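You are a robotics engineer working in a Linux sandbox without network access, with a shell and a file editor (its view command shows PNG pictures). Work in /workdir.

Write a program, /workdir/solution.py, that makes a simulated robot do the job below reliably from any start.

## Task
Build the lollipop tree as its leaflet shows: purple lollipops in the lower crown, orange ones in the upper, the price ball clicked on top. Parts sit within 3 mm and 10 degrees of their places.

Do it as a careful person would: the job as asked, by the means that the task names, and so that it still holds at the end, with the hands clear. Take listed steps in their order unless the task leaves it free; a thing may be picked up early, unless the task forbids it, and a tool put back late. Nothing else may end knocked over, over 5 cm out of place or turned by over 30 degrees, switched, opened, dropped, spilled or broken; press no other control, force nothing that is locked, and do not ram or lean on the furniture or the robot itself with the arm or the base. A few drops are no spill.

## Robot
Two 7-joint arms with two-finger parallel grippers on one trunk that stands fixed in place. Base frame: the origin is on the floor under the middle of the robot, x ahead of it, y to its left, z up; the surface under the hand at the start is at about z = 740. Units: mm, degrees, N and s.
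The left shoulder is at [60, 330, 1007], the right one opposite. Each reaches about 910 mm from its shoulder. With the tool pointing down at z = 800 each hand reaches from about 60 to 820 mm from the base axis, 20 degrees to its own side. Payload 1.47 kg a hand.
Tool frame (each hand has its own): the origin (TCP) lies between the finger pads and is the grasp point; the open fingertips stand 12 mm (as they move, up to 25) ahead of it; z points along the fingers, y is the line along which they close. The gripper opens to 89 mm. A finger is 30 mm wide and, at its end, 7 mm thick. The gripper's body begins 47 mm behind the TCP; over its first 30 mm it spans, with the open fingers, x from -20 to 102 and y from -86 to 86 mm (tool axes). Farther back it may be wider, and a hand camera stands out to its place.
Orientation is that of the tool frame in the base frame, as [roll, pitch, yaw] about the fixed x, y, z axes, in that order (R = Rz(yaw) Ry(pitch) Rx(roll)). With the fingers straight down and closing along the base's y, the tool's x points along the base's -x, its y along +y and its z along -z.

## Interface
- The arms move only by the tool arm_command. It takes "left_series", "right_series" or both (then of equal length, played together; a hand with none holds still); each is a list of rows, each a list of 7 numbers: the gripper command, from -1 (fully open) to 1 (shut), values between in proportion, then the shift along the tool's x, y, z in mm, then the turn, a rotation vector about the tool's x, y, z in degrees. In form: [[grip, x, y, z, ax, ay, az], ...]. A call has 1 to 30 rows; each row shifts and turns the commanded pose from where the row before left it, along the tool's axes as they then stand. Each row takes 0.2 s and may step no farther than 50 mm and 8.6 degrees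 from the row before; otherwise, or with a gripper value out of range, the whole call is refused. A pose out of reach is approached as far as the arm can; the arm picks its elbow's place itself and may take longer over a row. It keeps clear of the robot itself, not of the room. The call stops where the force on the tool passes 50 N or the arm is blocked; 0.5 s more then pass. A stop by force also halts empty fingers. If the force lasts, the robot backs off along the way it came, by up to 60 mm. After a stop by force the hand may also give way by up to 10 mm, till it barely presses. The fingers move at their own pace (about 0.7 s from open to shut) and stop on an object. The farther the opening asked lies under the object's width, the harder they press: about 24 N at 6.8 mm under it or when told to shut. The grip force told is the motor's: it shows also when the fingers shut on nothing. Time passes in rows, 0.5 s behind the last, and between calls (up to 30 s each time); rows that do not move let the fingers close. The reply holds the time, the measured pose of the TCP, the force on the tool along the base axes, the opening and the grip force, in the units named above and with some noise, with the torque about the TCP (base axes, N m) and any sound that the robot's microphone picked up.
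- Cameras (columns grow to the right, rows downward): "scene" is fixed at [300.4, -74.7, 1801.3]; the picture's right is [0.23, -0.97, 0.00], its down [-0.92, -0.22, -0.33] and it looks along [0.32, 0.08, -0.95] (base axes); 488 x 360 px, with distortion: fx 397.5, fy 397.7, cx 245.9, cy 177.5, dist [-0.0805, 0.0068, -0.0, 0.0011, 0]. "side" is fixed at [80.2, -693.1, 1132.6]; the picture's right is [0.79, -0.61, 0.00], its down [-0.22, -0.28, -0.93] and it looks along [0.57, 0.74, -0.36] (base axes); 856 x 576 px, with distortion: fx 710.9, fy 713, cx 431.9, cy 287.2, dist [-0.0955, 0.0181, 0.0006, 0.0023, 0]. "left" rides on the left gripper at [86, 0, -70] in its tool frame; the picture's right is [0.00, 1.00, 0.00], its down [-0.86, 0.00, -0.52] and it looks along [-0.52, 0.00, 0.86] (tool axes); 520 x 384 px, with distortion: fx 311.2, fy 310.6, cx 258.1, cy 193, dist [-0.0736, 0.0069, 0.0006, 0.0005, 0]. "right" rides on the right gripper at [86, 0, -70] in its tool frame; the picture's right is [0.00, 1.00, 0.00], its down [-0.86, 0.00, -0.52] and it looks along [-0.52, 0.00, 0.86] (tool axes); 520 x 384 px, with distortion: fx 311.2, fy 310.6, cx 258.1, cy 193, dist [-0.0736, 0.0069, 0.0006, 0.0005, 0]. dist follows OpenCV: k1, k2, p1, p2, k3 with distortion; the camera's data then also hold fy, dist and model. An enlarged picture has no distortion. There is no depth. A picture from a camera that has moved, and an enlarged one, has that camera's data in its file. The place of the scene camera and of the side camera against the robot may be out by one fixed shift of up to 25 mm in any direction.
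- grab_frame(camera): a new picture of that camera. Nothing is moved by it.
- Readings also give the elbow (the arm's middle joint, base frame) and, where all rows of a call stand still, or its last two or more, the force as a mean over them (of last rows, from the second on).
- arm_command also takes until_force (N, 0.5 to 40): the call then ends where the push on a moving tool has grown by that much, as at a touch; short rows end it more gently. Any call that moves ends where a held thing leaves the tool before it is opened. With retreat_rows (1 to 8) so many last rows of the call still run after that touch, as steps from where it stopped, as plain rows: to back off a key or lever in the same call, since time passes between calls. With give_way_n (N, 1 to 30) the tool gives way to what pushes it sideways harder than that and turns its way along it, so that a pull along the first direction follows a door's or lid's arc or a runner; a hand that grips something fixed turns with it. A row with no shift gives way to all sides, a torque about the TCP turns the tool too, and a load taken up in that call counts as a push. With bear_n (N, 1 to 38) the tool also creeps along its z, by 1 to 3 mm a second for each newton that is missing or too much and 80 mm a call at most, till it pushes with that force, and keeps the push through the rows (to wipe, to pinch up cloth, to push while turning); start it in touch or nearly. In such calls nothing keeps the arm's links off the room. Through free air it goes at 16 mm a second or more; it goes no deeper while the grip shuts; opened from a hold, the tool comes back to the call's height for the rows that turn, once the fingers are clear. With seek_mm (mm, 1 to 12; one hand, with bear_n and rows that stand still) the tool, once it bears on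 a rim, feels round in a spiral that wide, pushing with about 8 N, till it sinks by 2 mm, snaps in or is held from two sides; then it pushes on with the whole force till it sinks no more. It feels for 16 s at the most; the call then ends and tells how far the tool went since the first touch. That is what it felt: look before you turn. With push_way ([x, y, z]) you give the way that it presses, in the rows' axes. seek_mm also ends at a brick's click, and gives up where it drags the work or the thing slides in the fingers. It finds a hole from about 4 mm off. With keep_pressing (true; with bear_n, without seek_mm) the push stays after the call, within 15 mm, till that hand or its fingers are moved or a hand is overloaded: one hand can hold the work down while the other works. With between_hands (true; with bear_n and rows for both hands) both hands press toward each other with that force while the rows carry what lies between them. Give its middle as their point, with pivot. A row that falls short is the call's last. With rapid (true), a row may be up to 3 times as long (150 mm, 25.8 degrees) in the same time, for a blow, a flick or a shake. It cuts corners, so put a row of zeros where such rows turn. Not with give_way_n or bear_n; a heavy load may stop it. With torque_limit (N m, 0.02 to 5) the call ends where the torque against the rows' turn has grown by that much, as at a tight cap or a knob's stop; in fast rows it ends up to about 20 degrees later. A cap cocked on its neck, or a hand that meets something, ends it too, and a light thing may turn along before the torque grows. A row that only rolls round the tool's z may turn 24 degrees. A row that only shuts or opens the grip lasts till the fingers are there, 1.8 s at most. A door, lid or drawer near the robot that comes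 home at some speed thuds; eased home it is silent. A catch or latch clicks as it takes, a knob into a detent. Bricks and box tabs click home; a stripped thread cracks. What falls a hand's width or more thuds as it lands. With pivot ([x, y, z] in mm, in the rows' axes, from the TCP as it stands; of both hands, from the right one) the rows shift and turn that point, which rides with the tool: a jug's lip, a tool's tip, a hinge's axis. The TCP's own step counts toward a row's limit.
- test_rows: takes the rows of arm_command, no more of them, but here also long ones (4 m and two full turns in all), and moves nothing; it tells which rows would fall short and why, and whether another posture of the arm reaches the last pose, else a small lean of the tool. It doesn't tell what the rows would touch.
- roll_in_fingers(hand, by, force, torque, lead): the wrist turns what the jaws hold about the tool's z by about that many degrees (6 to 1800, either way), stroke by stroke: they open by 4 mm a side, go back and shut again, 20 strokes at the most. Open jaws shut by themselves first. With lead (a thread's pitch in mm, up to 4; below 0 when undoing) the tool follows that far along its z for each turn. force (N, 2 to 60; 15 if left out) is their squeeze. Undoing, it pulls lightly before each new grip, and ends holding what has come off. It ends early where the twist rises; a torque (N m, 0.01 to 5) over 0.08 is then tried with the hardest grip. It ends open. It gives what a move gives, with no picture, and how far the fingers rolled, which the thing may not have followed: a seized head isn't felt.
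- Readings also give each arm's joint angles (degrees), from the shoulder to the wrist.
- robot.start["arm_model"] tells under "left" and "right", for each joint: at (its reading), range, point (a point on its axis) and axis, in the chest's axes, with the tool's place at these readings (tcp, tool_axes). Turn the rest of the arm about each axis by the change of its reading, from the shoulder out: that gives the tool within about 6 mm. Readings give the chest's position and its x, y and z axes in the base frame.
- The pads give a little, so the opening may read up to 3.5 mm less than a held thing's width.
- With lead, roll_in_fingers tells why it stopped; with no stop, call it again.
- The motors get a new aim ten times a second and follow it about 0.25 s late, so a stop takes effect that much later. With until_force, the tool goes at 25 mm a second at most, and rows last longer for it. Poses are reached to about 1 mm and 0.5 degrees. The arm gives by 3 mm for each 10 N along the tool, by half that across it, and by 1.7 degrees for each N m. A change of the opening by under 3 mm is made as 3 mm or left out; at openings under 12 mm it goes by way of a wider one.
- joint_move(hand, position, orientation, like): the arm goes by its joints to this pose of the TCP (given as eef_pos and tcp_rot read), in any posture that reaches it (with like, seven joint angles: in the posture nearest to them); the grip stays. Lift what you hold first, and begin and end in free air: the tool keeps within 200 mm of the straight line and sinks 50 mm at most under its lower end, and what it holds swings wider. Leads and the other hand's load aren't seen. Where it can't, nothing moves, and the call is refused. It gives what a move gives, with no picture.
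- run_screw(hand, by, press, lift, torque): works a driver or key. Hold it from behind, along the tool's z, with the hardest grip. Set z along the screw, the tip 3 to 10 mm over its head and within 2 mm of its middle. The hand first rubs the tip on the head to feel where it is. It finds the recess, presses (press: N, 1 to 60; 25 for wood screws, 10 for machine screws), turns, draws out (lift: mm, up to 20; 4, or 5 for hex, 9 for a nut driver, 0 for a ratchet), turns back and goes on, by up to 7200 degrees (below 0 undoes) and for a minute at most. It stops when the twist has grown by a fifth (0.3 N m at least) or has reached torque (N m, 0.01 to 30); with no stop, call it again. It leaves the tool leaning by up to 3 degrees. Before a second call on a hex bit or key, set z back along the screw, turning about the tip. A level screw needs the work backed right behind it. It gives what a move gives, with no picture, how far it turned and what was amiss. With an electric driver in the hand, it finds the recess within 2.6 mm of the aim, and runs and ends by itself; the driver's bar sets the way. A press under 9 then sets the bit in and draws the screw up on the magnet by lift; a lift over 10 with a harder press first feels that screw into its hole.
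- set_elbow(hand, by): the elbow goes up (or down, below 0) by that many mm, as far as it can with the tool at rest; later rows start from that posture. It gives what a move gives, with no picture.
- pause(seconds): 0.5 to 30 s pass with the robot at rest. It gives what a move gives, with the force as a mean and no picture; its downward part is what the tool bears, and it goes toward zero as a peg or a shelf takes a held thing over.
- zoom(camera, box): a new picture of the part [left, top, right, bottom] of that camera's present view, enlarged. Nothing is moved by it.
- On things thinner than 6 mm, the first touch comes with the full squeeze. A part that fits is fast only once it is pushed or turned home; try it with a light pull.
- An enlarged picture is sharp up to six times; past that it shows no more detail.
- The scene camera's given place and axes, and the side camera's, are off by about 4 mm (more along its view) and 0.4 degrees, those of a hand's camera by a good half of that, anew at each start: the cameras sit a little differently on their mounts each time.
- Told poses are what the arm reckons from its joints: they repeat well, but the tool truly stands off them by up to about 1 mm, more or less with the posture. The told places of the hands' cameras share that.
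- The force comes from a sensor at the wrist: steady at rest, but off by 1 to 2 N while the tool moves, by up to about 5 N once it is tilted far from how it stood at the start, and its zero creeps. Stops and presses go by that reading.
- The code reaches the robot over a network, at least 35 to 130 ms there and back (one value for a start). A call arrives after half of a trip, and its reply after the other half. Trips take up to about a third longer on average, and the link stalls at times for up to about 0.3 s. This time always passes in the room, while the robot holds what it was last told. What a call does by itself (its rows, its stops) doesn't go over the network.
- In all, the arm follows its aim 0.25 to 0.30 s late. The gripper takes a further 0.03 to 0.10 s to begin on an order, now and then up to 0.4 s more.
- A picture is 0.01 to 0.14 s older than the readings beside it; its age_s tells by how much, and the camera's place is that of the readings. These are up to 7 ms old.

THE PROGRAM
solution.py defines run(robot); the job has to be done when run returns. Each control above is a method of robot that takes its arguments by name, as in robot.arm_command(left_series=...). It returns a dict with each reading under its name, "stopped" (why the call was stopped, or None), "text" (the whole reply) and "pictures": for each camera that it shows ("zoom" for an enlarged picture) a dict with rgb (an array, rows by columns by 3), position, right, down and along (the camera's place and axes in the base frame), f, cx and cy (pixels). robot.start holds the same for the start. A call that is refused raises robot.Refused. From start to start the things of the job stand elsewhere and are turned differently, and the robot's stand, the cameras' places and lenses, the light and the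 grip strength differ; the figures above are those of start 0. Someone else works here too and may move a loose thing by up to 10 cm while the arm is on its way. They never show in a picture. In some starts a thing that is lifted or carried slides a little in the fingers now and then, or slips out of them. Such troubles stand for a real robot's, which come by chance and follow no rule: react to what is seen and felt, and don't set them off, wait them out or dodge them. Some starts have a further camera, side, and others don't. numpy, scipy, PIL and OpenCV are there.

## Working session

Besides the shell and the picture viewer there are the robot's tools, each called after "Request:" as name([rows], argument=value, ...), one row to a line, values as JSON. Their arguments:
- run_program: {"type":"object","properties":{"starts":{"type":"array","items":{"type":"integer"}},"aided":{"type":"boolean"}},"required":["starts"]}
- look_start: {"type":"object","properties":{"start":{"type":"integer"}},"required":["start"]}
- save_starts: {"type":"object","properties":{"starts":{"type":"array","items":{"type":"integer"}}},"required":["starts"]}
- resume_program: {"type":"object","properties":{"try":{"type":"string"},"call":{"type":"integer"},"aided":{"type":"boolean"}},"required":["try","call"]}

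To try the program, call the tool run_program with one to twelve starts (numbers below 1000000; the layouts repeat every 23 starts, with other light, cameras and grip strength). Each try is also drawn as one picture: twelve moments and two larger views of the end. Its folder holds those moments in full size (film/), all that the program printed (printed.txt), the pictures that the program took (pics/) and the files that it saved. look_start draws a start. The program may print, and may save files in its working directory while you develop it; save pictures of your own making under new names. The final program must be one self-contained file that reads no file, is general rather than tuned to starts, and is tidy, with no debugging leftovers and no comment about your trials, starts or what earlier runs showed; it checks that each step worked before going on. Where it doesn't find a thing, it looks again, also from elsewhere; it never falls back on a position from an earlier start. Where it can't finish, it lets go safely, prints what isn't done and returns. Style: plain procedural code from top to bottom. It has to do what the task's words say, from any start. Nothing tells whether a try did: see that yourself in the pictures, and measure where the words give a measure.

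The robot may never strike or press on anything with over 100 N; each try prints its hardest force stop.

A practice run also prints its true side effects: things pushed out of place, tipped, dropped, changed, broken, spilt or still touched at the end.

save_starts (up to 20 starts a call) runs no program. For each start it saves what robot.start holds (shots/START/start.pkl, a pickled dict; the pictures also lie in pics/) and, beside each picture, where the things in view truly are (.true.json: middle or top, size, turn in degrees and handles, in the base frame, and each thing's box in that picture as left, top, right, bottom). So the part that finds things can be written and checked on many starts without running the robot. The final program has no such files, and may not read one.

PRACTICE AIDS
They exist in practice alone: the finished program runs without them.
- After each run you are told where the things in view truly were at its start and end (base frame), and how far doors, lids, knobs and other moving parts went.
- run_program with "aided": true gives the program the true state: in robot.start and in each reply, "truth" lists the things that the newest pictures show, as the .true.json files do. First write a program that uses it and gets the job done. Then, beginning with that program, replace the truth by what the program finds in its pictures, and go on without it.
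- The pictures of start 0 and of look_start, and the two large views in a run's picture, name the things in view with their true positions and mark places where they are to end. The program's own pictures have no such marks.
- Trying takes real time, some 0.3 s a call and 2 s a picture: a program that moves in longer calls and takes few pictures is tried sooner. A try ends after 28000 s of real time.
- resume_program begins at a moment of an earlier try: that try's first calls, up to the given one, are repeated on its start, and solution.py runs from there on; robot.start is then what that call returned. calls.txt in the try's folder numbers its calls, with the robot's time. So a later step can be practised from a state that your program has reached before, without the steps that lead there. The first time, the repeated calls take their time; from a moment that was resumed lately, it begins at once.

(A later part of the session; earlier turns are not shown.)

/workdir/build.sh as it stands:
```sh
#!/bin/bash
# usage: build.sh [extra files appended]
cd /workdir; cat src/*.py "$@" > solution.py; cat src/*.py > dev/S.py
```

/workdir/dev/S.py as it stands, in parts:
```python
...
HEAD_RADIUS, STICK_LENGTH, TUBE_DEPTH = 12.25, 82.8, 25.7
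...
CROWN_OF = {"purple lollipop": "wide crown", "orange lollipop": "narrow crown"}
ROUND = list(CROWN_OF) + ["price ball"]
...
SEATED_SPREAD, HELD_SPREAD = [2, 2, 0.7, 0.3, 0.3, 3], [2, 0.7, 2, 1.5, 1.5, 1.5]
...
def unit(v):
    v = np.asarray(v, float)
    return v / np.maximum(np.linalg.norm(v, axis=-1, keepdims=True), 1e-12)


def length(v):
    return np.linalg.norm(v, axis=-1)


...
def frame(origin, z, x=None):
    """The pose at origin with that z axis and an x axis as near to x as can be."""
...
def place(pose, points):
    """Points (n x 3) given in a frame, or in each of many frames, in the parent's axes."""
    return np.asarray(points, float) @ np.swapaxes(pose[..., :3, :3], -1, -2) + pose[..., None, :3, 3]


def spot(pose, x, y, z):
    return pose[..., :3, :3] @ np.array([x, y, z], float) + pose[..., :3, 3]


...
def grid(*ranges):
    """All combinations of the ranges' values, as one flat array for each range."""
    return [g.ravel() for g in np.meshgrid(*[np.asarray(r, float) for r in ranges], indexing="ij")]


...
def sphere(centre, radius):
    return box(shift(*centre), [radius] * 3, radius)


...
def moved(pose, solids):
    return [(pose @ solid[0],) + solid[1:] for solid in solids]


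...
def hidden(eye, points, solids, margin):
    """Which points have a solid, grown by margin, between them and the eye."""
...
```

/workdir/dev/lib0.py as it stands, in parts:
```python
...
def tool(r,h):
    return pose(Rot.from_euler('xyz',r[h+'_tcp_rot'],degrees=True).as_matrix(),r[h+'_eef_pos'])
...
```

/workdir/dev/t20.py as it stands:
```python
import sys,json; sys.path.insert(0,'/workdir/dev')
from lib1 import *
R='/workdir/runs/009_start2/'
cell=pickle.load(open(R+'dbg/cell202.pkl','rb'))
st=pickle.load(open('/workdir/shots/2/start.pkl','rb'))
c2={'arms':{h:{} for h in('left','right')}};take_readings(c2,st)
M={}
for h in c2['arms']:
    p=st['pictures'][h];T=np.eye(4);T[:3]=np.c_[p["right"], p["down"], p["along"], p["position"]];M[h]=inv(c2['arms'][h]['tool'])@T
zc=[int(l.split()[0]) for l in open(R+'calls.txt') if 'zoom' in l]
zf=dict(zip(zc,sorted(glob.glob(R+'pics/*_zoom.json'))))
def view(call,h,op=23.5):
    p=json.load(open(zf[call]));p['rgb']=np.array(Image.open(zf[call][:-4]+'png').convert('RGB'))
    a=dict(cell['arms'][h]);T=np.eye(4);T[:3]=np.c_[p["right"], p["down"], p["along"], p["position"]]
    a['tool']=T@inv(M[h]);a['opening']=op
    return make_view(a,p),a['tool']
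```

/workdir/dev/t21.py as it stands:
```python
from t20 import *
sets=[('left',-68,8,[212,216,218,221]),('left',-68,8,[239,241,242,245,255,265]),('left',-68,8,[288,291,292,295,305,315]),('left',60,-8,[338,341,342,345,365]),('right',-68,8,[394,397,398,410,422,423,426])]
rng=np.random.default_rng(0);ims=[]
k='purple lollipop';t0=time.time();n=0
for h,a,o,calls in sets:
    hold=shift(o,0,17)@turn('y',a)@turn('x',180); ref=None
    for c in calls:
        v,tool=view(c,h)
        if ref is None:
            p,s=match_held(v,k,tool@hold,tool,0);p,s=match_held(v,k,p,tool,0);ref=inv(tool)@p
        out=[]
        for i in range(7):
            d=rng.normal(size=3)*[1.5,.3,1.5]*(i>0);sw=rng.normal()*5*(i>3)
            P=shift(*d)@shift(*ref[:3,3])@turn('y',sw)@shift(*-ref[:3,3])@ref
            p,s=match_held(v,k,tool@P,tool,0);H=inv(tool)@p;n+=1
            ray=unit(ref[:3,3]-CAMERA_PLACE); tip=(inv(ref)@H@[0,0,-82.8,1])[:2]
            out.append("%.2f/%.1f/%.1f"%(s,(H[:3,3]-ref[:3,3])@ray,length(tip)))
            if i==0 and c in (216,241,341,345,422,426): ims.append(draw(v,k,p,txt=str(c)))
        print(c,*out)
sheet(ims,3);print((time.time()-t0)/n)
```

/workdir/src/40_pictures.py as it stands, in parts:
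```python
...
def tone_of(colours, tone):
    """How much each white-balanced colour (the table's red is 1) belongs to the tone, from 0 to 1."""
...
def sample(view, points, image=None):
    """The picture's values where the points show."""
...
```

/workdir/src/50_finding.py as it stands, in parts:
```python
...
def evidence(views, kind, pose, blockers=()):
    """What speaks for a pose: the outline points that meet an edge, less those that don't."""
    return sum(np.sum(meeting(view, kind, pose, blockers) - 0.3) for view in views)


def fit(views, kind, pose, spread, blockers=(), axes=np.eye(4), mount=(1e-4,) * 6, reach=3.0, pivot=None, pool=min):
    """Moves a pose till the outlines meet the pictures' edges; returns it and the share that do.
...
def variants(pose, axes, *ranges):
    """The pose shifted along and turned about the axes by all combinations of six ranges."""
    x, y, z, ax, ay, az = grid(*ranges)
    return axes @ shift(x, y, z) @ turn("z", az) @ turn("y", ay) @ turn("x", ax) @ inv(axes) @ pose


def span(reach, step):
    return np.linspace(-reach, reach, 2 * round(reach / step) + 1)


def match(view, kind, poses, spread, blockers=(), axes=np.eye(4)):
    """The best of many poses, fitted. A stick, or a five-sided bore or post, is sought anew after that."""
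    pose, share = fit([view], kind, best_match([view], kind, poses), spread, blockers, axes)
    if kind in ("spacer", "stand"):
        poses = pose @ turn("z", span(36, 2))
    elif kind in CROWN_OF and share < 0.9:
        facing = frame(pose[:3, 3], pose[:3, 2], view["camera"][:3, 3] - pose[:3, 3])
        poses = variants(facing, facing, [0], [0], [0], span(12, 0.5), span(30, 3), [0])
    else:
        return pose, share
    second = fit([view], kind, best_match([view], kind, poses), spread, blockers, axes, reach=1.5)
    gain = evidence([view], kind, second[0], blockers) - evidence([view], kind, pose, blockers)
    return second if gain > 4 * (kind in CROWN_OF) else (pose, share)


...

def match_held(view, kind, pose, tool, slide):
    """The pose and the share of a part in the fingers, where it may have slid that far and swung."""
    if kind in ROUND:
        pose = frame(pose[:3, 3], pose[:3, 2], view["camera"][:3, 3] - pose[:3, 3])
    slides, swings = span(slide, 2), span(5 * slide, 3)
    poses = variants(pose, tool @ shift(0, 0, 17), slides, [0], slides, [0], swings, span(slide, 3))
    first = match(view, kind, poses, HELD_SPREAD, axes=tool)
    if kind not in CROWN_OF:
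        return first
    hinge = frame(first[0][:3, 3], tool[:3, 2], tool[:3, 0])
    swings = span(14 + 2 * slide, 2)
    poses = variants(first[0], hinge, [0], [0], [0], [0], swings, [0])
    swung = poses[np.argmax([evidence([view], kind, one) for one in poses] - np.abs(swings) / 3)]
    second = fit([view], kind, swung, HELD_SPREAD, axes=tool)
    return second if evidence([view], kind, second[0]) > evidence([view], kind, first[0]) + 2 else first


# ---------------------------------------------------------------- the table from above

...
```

View /tmp/o.png

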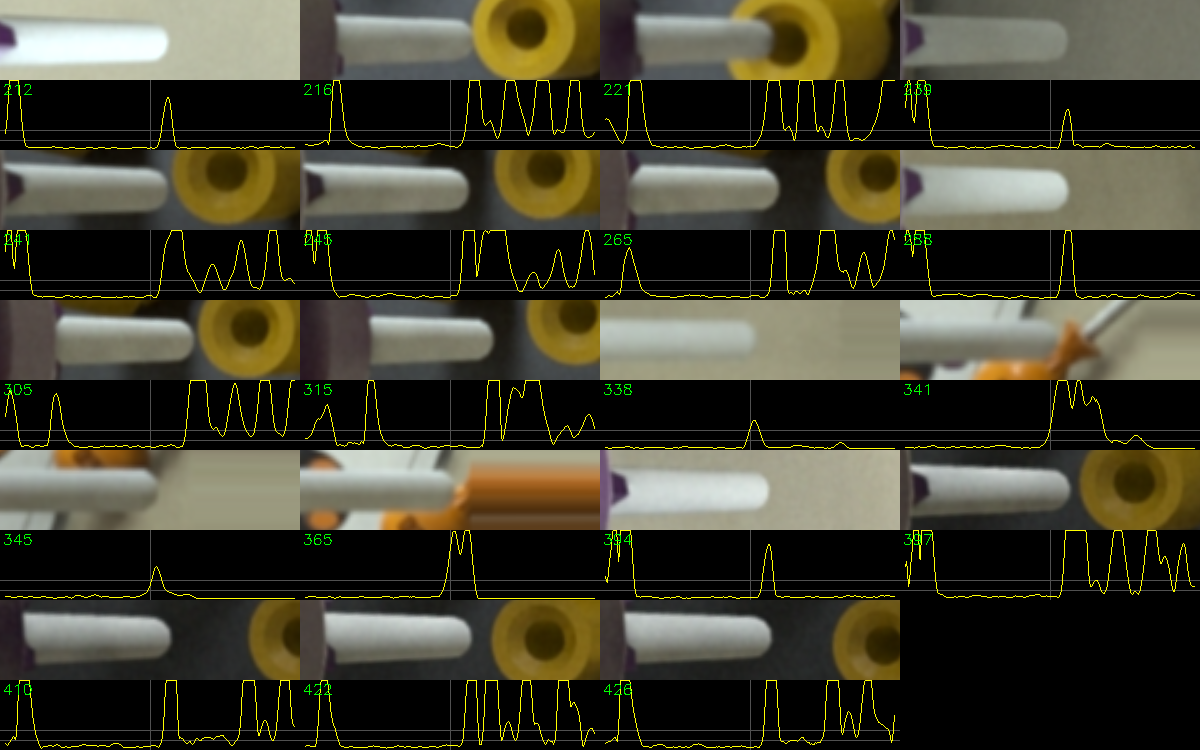

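```bash
cd /workdir && python3 - <<'E'
p='src/50_finding.py'; s=open(p).read()
a=s.index("def match_held"); b=s.index("# ---------------------------------------------------------------- the table from above")
s=s[:a]+'''def swing_to_tip(view, pose, tool):
    """A held lollipop's pose, swung between the pads till it ends at the first edge across its stick."""
    eye, tip = view["camera"][:3, 3], spot(pose, 0, 0, 1.7 - STICK_LENGTH)
    facing, along = frame(tip, tip - eye, -pose[:3, 2]), span(25, 0.2)
    strip = place(facing, np.transpose(grid(along, span(1, 0.25), [0]))).reshape(-1, 3, 3, 3)
    colours, line = sample(view, strip).mean(2), strip[2:-3, 1, 1]
    light = colours - 0.55 * colours.mean(-1, keepdims=True)
    change = length(light[5:] - light[:-5]).mean(1) / (colours[2:-3].mean((1, 2)) + 0.1)
    head = moved(pose, [sphere([0, 0, 0], HEAD_RADIUS + 2), sphere([0, 0, -23], 7)])
    covered = np.flatnonzero(hidden(eye, line, head + view["fingers"], 0) & (along[2:-3] < 0))
    edges = np.flatnonzero((change > 0.09) & (np.arange(len(line)) > covered.max(initial=-1)))
    if not len(edges):
        return pose
    end, swings = line[edges[0] + np.argmax(change[edges[0]:][:4])] - 1.8 * facing[:3, 0], span(30, 0.25)
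    poses = variants(pose, frame(pose[:3, 3], tool[:3, 2], tool[:3, 0]), [0], [0], [0], [0], swings, [0])
    misses = length(np.cross(spot(poses, 0, 0, 1.7 - STICK_LENGTH) - eye, unit(end - eye)))
    return poses[np.argmin(misses + np.abs(swings) / 8)]


def match_held(view, kind, pose, tool, slide):
    """The pose and the share of a part in the fingers, where it may have slid that far and swung."""
    if kind in ROUND:
        pose = frame(pose[:3, 3], pose[:3, 2], view["camera"][:3, 3] - pose[:3, 3])
    sight = frame(spot(tool, 0, 0, 17), spot(tool, 0, 0, 17) - view["camera"][:3, 3], tool[:3, 0])
    swings = span(4 * slide * (kind not in CROWN_OF or slide > 6), 3)
    poses = variants(pose, sight, span(slide, 1), [0], [0], [0], swings, span(slide * (kind not in ROUND), 3))
    first = match(view, kind, poses, HELD_SPREAD, axes=tool, rise=0)
    if kind not in CROWN_OF:
        return first
    second = fit([view], kind, swing_to_tip(view, first[0], tool), HELD_SPREAD, axes=tool, reach=1.2)
    return second if evidence([view], kind, second[0]) > evidence([view], kind, first[0]) - 8 else first


'''+s[b:]
s=s.replace("def match(view, kind, poses, spread, blockers=(), axes=np.eye(4)):","def match(view, kind, poses, spread, blockers=(), axes=np.eye(4), rise=30):")
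s=s.replace("span(12, 0.5), span(30, 3), [0])","span(12, 0.5), span(rise, 3), [0])")
open(p,'w').write(s)
E
./build.sh; cd dev; sed -i 's/338,341,342,345/338,341,345/; s/422,423,426/422,426/; s/397,398,410/397,410/' t21.py; python3 t21.py
```

```text
212 0.92/-0.1/0.0 0.91/0.3/0.1 0.93/-0.0/0.0 0.92/-0.0/0.0 0.88/-0.5/6.3 0.91/-0.3/0.0 0.93/-0.0/0.0
216 0.83/0.7/0.3 0.83/0.7/0.3 0.83/0.7/0.3 0.84/0.8/0.3 0.95/-1.5/13.2 0.41/-0.7/12.8 0.84/0.6/0.3
218 0.82/0.9/0.2 0.82/1.0/0.2 0.48/1.1/0.4 0.82/0.9/0.2 0.47/0.3/0.6 0.90/-1.3/12.7 0.81/1.0/0.2
221 0.86/0.8/0.2 0.88/0.8/0.2 0.87/0.8/0.2 0.86/0.7/0.2 0.73/1.6/10.3 0.86/0.7/0.2 0.86/0.9/0.2
239 0.99/-0.0/0.0 0.99/-0.1/0.0 0.99/-0.1/0.0 0.99/-0.0/0.0 0.99/-0.0/0.0 0.99/-0.1/0.0 0.99/-0.2/0.0
241 0.77/0.1/0.8 0.77/0.0/0.8 0.77/0.1/0.8 0.78/0.1/0.1 0.77/0.2/0.8 0.76/0.1/0.8 0.79/0.0/0.1
242 0.91/-1.3/14.1 0.79/0.3/0.2 0.80/0.1/0.2 0.78/0.6/0.3 0.79/0.1/0.2 0.79/0.3/0.2 0.80/-0.1/0.2
245 0.90/-1.7/14.3 0.75/0.0/0.2 0.90/-1.7/14.3 0.89/-1.7/14.3 0.91/-1.7/14.3 0.88/-3.2/20.7 0.89/-1.7/14.2
255 0.77/-0.1/0.6 0.77/-0.0/0.6 0.77/-0.1/0.6 0.77/-0.0/0.6 0.78/-0.0/0.6 0.89/-2.5/14.3 0.77/0.0/0.6
265 0.69/0.3/1.0 0.70/0.3/1.0 0.70/0.4/1.0 0.69/0.3/1.0 0.82/-0.9/8.7 0.69/0.4/1.0 0.84/-1.1/8.0
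288 0.96/-0.0/0.0 0.97/0.1/0.0 0.98/-0.0/0.0 0.98/-0.1/0.0 0.93/-0.6/2.3 0.97/0.2/0.0 0.97/0.1/0.0
291 0.76/-0.6/0.3 0.76/-0.6/0.3 0.76/-0.6/0.3 0.76/-0.6/0.3 0.77/-0.6/0.3 0.78/-0.5/0.3 0.76/-0.6/0.3
292 0.77/-0.4/0.1 0.76/-0.2/0.1 0.77/-0.4/0.1 0.77/-0.7/0.2 0.76/-0.2/0.1 0.77/-0.5/0.2 0.75/-0.1/1.2
295 0.77/-0.7/0.3 0.76/-0.6/0.3 0.77/-0.7/0.3 0.77/-0.7/0.3 0.76/-0.6/0.3 0.75/-0.7/0.3 0.75/-0.6/0.3
305 0.83/1.5/2.0 0.50/-2.4/3.1 0.83/1.4/2.0 0.83/1.4/2.0 0.83/1.3/2.0 0.81/1.5/2.0 0.46/0.8/2.5
315 0.52/-0.9/2.7 0.44/-2.7/9.2 0.52/-0.1/2.4 0.51/-1.9/2.9 0.79/2.4/1.6 0.48/-0.9/14.1 0.50/-2.5/3.0
338 0.84/-0.7/0.6 0.85/-1.1/0.9 0.85/-0.3/0.2 0.85/-0.7/0.5 0.86/-1.6/1.3 0.84/-2.5/2.1 0.85/-0.8/0.7
341 0.57/-0.5/0.2 0.58/-0.8/0.2 0.57/-0.5/0.2 0.58/-0.9/0.3 0.57/-0.6/0.1 0.57/-0.6/0.1 0.58/-2.1/1.5
345 0.55/-0.5/0.4 0.55/-0.6/0.6 0.55/-0.2/0.2 0.54/-1.0/1.0 0.54/-1.0/0.9 0.55/0.3/0.4 0.56/0.4/0.4
365 0.59/-0.4/0.7 0.59/-0.4/0.6 0.60/-0.1/0.4 0.59/-0.8/1.1 0.60/-1.0/1.3 0.59/-0.9/1.2 0.60/-0.6/0.9
394 0.98/-0.0/0.0 0.98/0.0/0.0 0.98/-0.0/0.0 0.96/-0.3/0.1 0.98/0.1/0.0 0.97/-0.1/0.0 0.96/-0.0/0.0
397 0.73/-0.1/0.2 0.73/-0.1/0.2 0.73/-0.1/0.2 0.73/-0.1/0.2 0.72/-0.3/0.2 0.73/-0.1/0.2 0.73/-0.3/0.2
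410 0.77/-0.4/0.4 0.76/-0.5/0.4 0.78/-0.4/0.4 0.77/-0.5/0.4 0.76/-0.6/0.4 0.60/-0.5/2.6 0.77/-0.3/0.4
422 0.76/-0.4/0.5 0.76/-0.4/0.5 0.76/-0.4/0.5 0.76/-0.5/0.5 0.84/-1.3/9.1 0.77/-0.6/0.5 0.76/-0.4/0.4
426 0.73/-0.6/0.5 0.73/-0.6/0.5 0.73/-0.5/0.5 0.62/0.5/2.4 0.70/-2.3/15.4 0.73/-0.4/0.4 0.73/-0.5/0.5
0.07657864025660924
```

```bash
cd /workdir && python3 - <<'E'
p='src/50_finding.py'; s=open(p).read()
a=s.index("    head = moved(pose, [sphere([0, 0, 0], HEAD_RADIUS + 2)"); b=s.index("    if not len(edges):")
s=s[:a]+'''    plain = (change < 0.08) & (tone_of(colours[2:-3, 1], "dull") > 0.5)
    plain &= ~hidden(eye, line, [sphere(pose[:3, 3], HEAD_RADIUS + 0.5)] + view["fingers"], 0)
    edges = 1 + np.flatnonzero(ndimage.binary_opening(plain, np.ones(12))[:-1] & (change[1:] >= 0.08))
'''+s[b:]
s=s.replace("change[edges[0]:][:4]","change[edges[0]:][:5]")
open(p,'w').write(s)
p='dev/t21.py'; s=open(p).read()
s=s.replace("p,s=match_held(v,k,tool@P,tool,0);","p,s=max([match_held(v,k,tool@P,tool,q) for q in (0,5)],key=lambda e:evidence([v],k,e[0]));")
open(p,'w').write(s)
E
./build.sh; cd dev; python3 t21.py
```

```text
212 0.93/0.0/0.0 0.93/0.0/0.0 0.93/0.0/0.0 0.93/0.0/0.0 0.93/-0.1/0.0 0.93/-0.0/0.0 0.93/0.0/0.0
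216 0.83/0.7/0.2 0.83/0.7/0.2 0.83/0.8/0.2 0.84/0.8/0.2 0.84/0.4/0.3 0.70/1.2/12.3 0.84/0.7/0.3
218 0.82/1.0/0.2 0.82/1.0/0.2 0.82/1.0/0.2 0.82/1.0/0.2 0.67/1.7/14.0 0.82/0.6/0.2 0.82/1.1/0.2
221 0.87/0.9/0.2 0.87/0.9/0.2 0.87/0.9/0.2 0.87/0.7/0.2 0.72/1.6/10.3 0.86/0.8/0.2 0.86/0.9/0.2
239 0.99/-0.0/0.0 0.99/-0.0/0.0 0.99/-0.0/0.0 0.99/-0.0/0.0 0.99/-0.0/0.0 0.99/-0.1/0.0 0.99/-0.2/0.0
241 0.77/0.2/0.8 0.77/0.1/0.8 0.78/0.2/0.8 0.77/0.2/0.8 0.77/0.3/0.8 0.77/0.1/0.8 0.77/0.2/0.8
242 0.80/0.5/0.2 0.78/0.3/0.2 0.78/0.3/0.2 0.78/0.6/0.2 0.80/0.1/0.2 0.79/0.4/0.2 0.80/-0.1/0.2
245 0.75/0.0/0.2 0.75/0.0/0.2 0.75/0.0/0.2 0.75/0.1/0.2 0.76/-0.0/0.2 0.72/-1.0/5.4 0.74/-0.1/0.2
255 0.78/-0.0/0.6 0.77/-0.0/0.6 0.77/-0.1/0.6 0.78/-0.0/0.6 0.79/-0.0/0.6 0.78/-0.6/0.7 0.78/0.0/0.6
265 0.69/0.3/1.0 0.70/0.3/1.0 0.70/0.4/1.0 0.69/0.3/1.0 0.84/-1.0/7.9 0.70/0.4/1.0 0.87/-1.1/8.4
288 0.98/-0.0/0.0 0.97/0.1/0.0 0.99/-0.0/0.0 0.98/-0.1/0.0 0.97/-0.1/0.0 0.50/0.8/26.0 0.97/0.1/0.0
291 0.77/-0.6/0.3 0.76/-0.6/0.3 0.76/-0.6/0.3 0.76/-0.6/0.3 0.77/-0.6/0.3 0.78/-0.5/0.3 0.76/-0.6/0.3
292 0.76/-0.3/0.1 0.76/-0.2/0.1 0.77/-0.3/0.1 0.76/-0.7/0.2 0.76/-0.2/0.1 0.77/-0.5/0.2 0.75/-0.1/1.2
295 0.76/-0.6/0.3 0.75/-0.6/0.3 0.77/-0.7/0.3 0.75/-0.7/0.3 0.76/-0.5/0.3 0.75/-0.6/0.3 0.75/-0.6/0.3
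305 0.83/1.5/2.0 0.82/1.5/2.0 0.83/1.4/2.0 0.83/1.5/2.0 0.83/1.3/2.0 0.81/1.5/2.0 0.83/1.5/1.9
315 0.79/2.3/1.6 0.79/2.2/1.6 0.79/2.3/1.6 0.79/2.2/1.6 0.79/2.3/1.6 0.79/2.0/1.7 0.81/2.2/1.6
338 0.85/-0.7/0.6 0.85/-1.1/0.9 0.85/-0.3/0.2 0.85/-0.7/0.5 0.86/-1.6/1.3 0.84/-2.5/2.1 0.85/-0.8/0.7
341 0.58/-0.5/0.4 0.58/-0.7/0.1 0.58/-0.4/0.5 0.58/-0.9/0.3 0.58/-0.7/1.1 0.57/-0.5/0.1 0.58/-2.1/1.6
345 0.55/-0.5/0.4 0.55/-0.6/0.6 0.55/-0.2/0.2 0.54/-1.0/1.0 0.54/-1.0/0.9 0.56/0.4/0.5 0.56/0.4/0.4
365 0.59/-0.3/0.5 0.59/-0.6/0.9 0.60/-0.1/0.4 0.59/-0.7/1.0 0.59/-0.9/1.1 0.59/-0.8/1.1 0.59/-0.6/0.8
394 0.98/-0.0/0.0 0.98/0.0/0.0 0.98/-0.0/0.0 0.98/-0.1/0.0 0.98/0.0/0.0 0.97/-0.1/0.0 0.96/-0.1/0.0
397 0.72/-0.1/0.2 0.73/-0.1/0.2 0.73/-0.1/0.2 0.73/-0.1/0.2 0.72/-0.2/0.2 0.73/-0.1/0.2 0.73/-0.2/0.2
410 0.78/-0.4/0.4 0.76/-0.5/0.4 0.78/-0.4/0.4 0.77/-0.5/0.4 0.76/-0.6/0.4 0.78/-0.4/0.4 0.77/-0.3/0.4
422 0.76/-0.4/0.4 0.76/-0.4/0.5 0.76/-0.4/0.5 0.76/-0.5/0.5 0.78/-0.1/6.2 0.77/-0.6/0.5 0.76/-0.4/0.4
426 0.73/-0.6/0.5 0.73/-0.6/0.5 0.72/-0.5/0.4 0.73/-0.6/0.5 0.69/-1.4/15.1 0.73/-0.4/0.4 0.73/-0.6/0.5
0.1471004799434117
```

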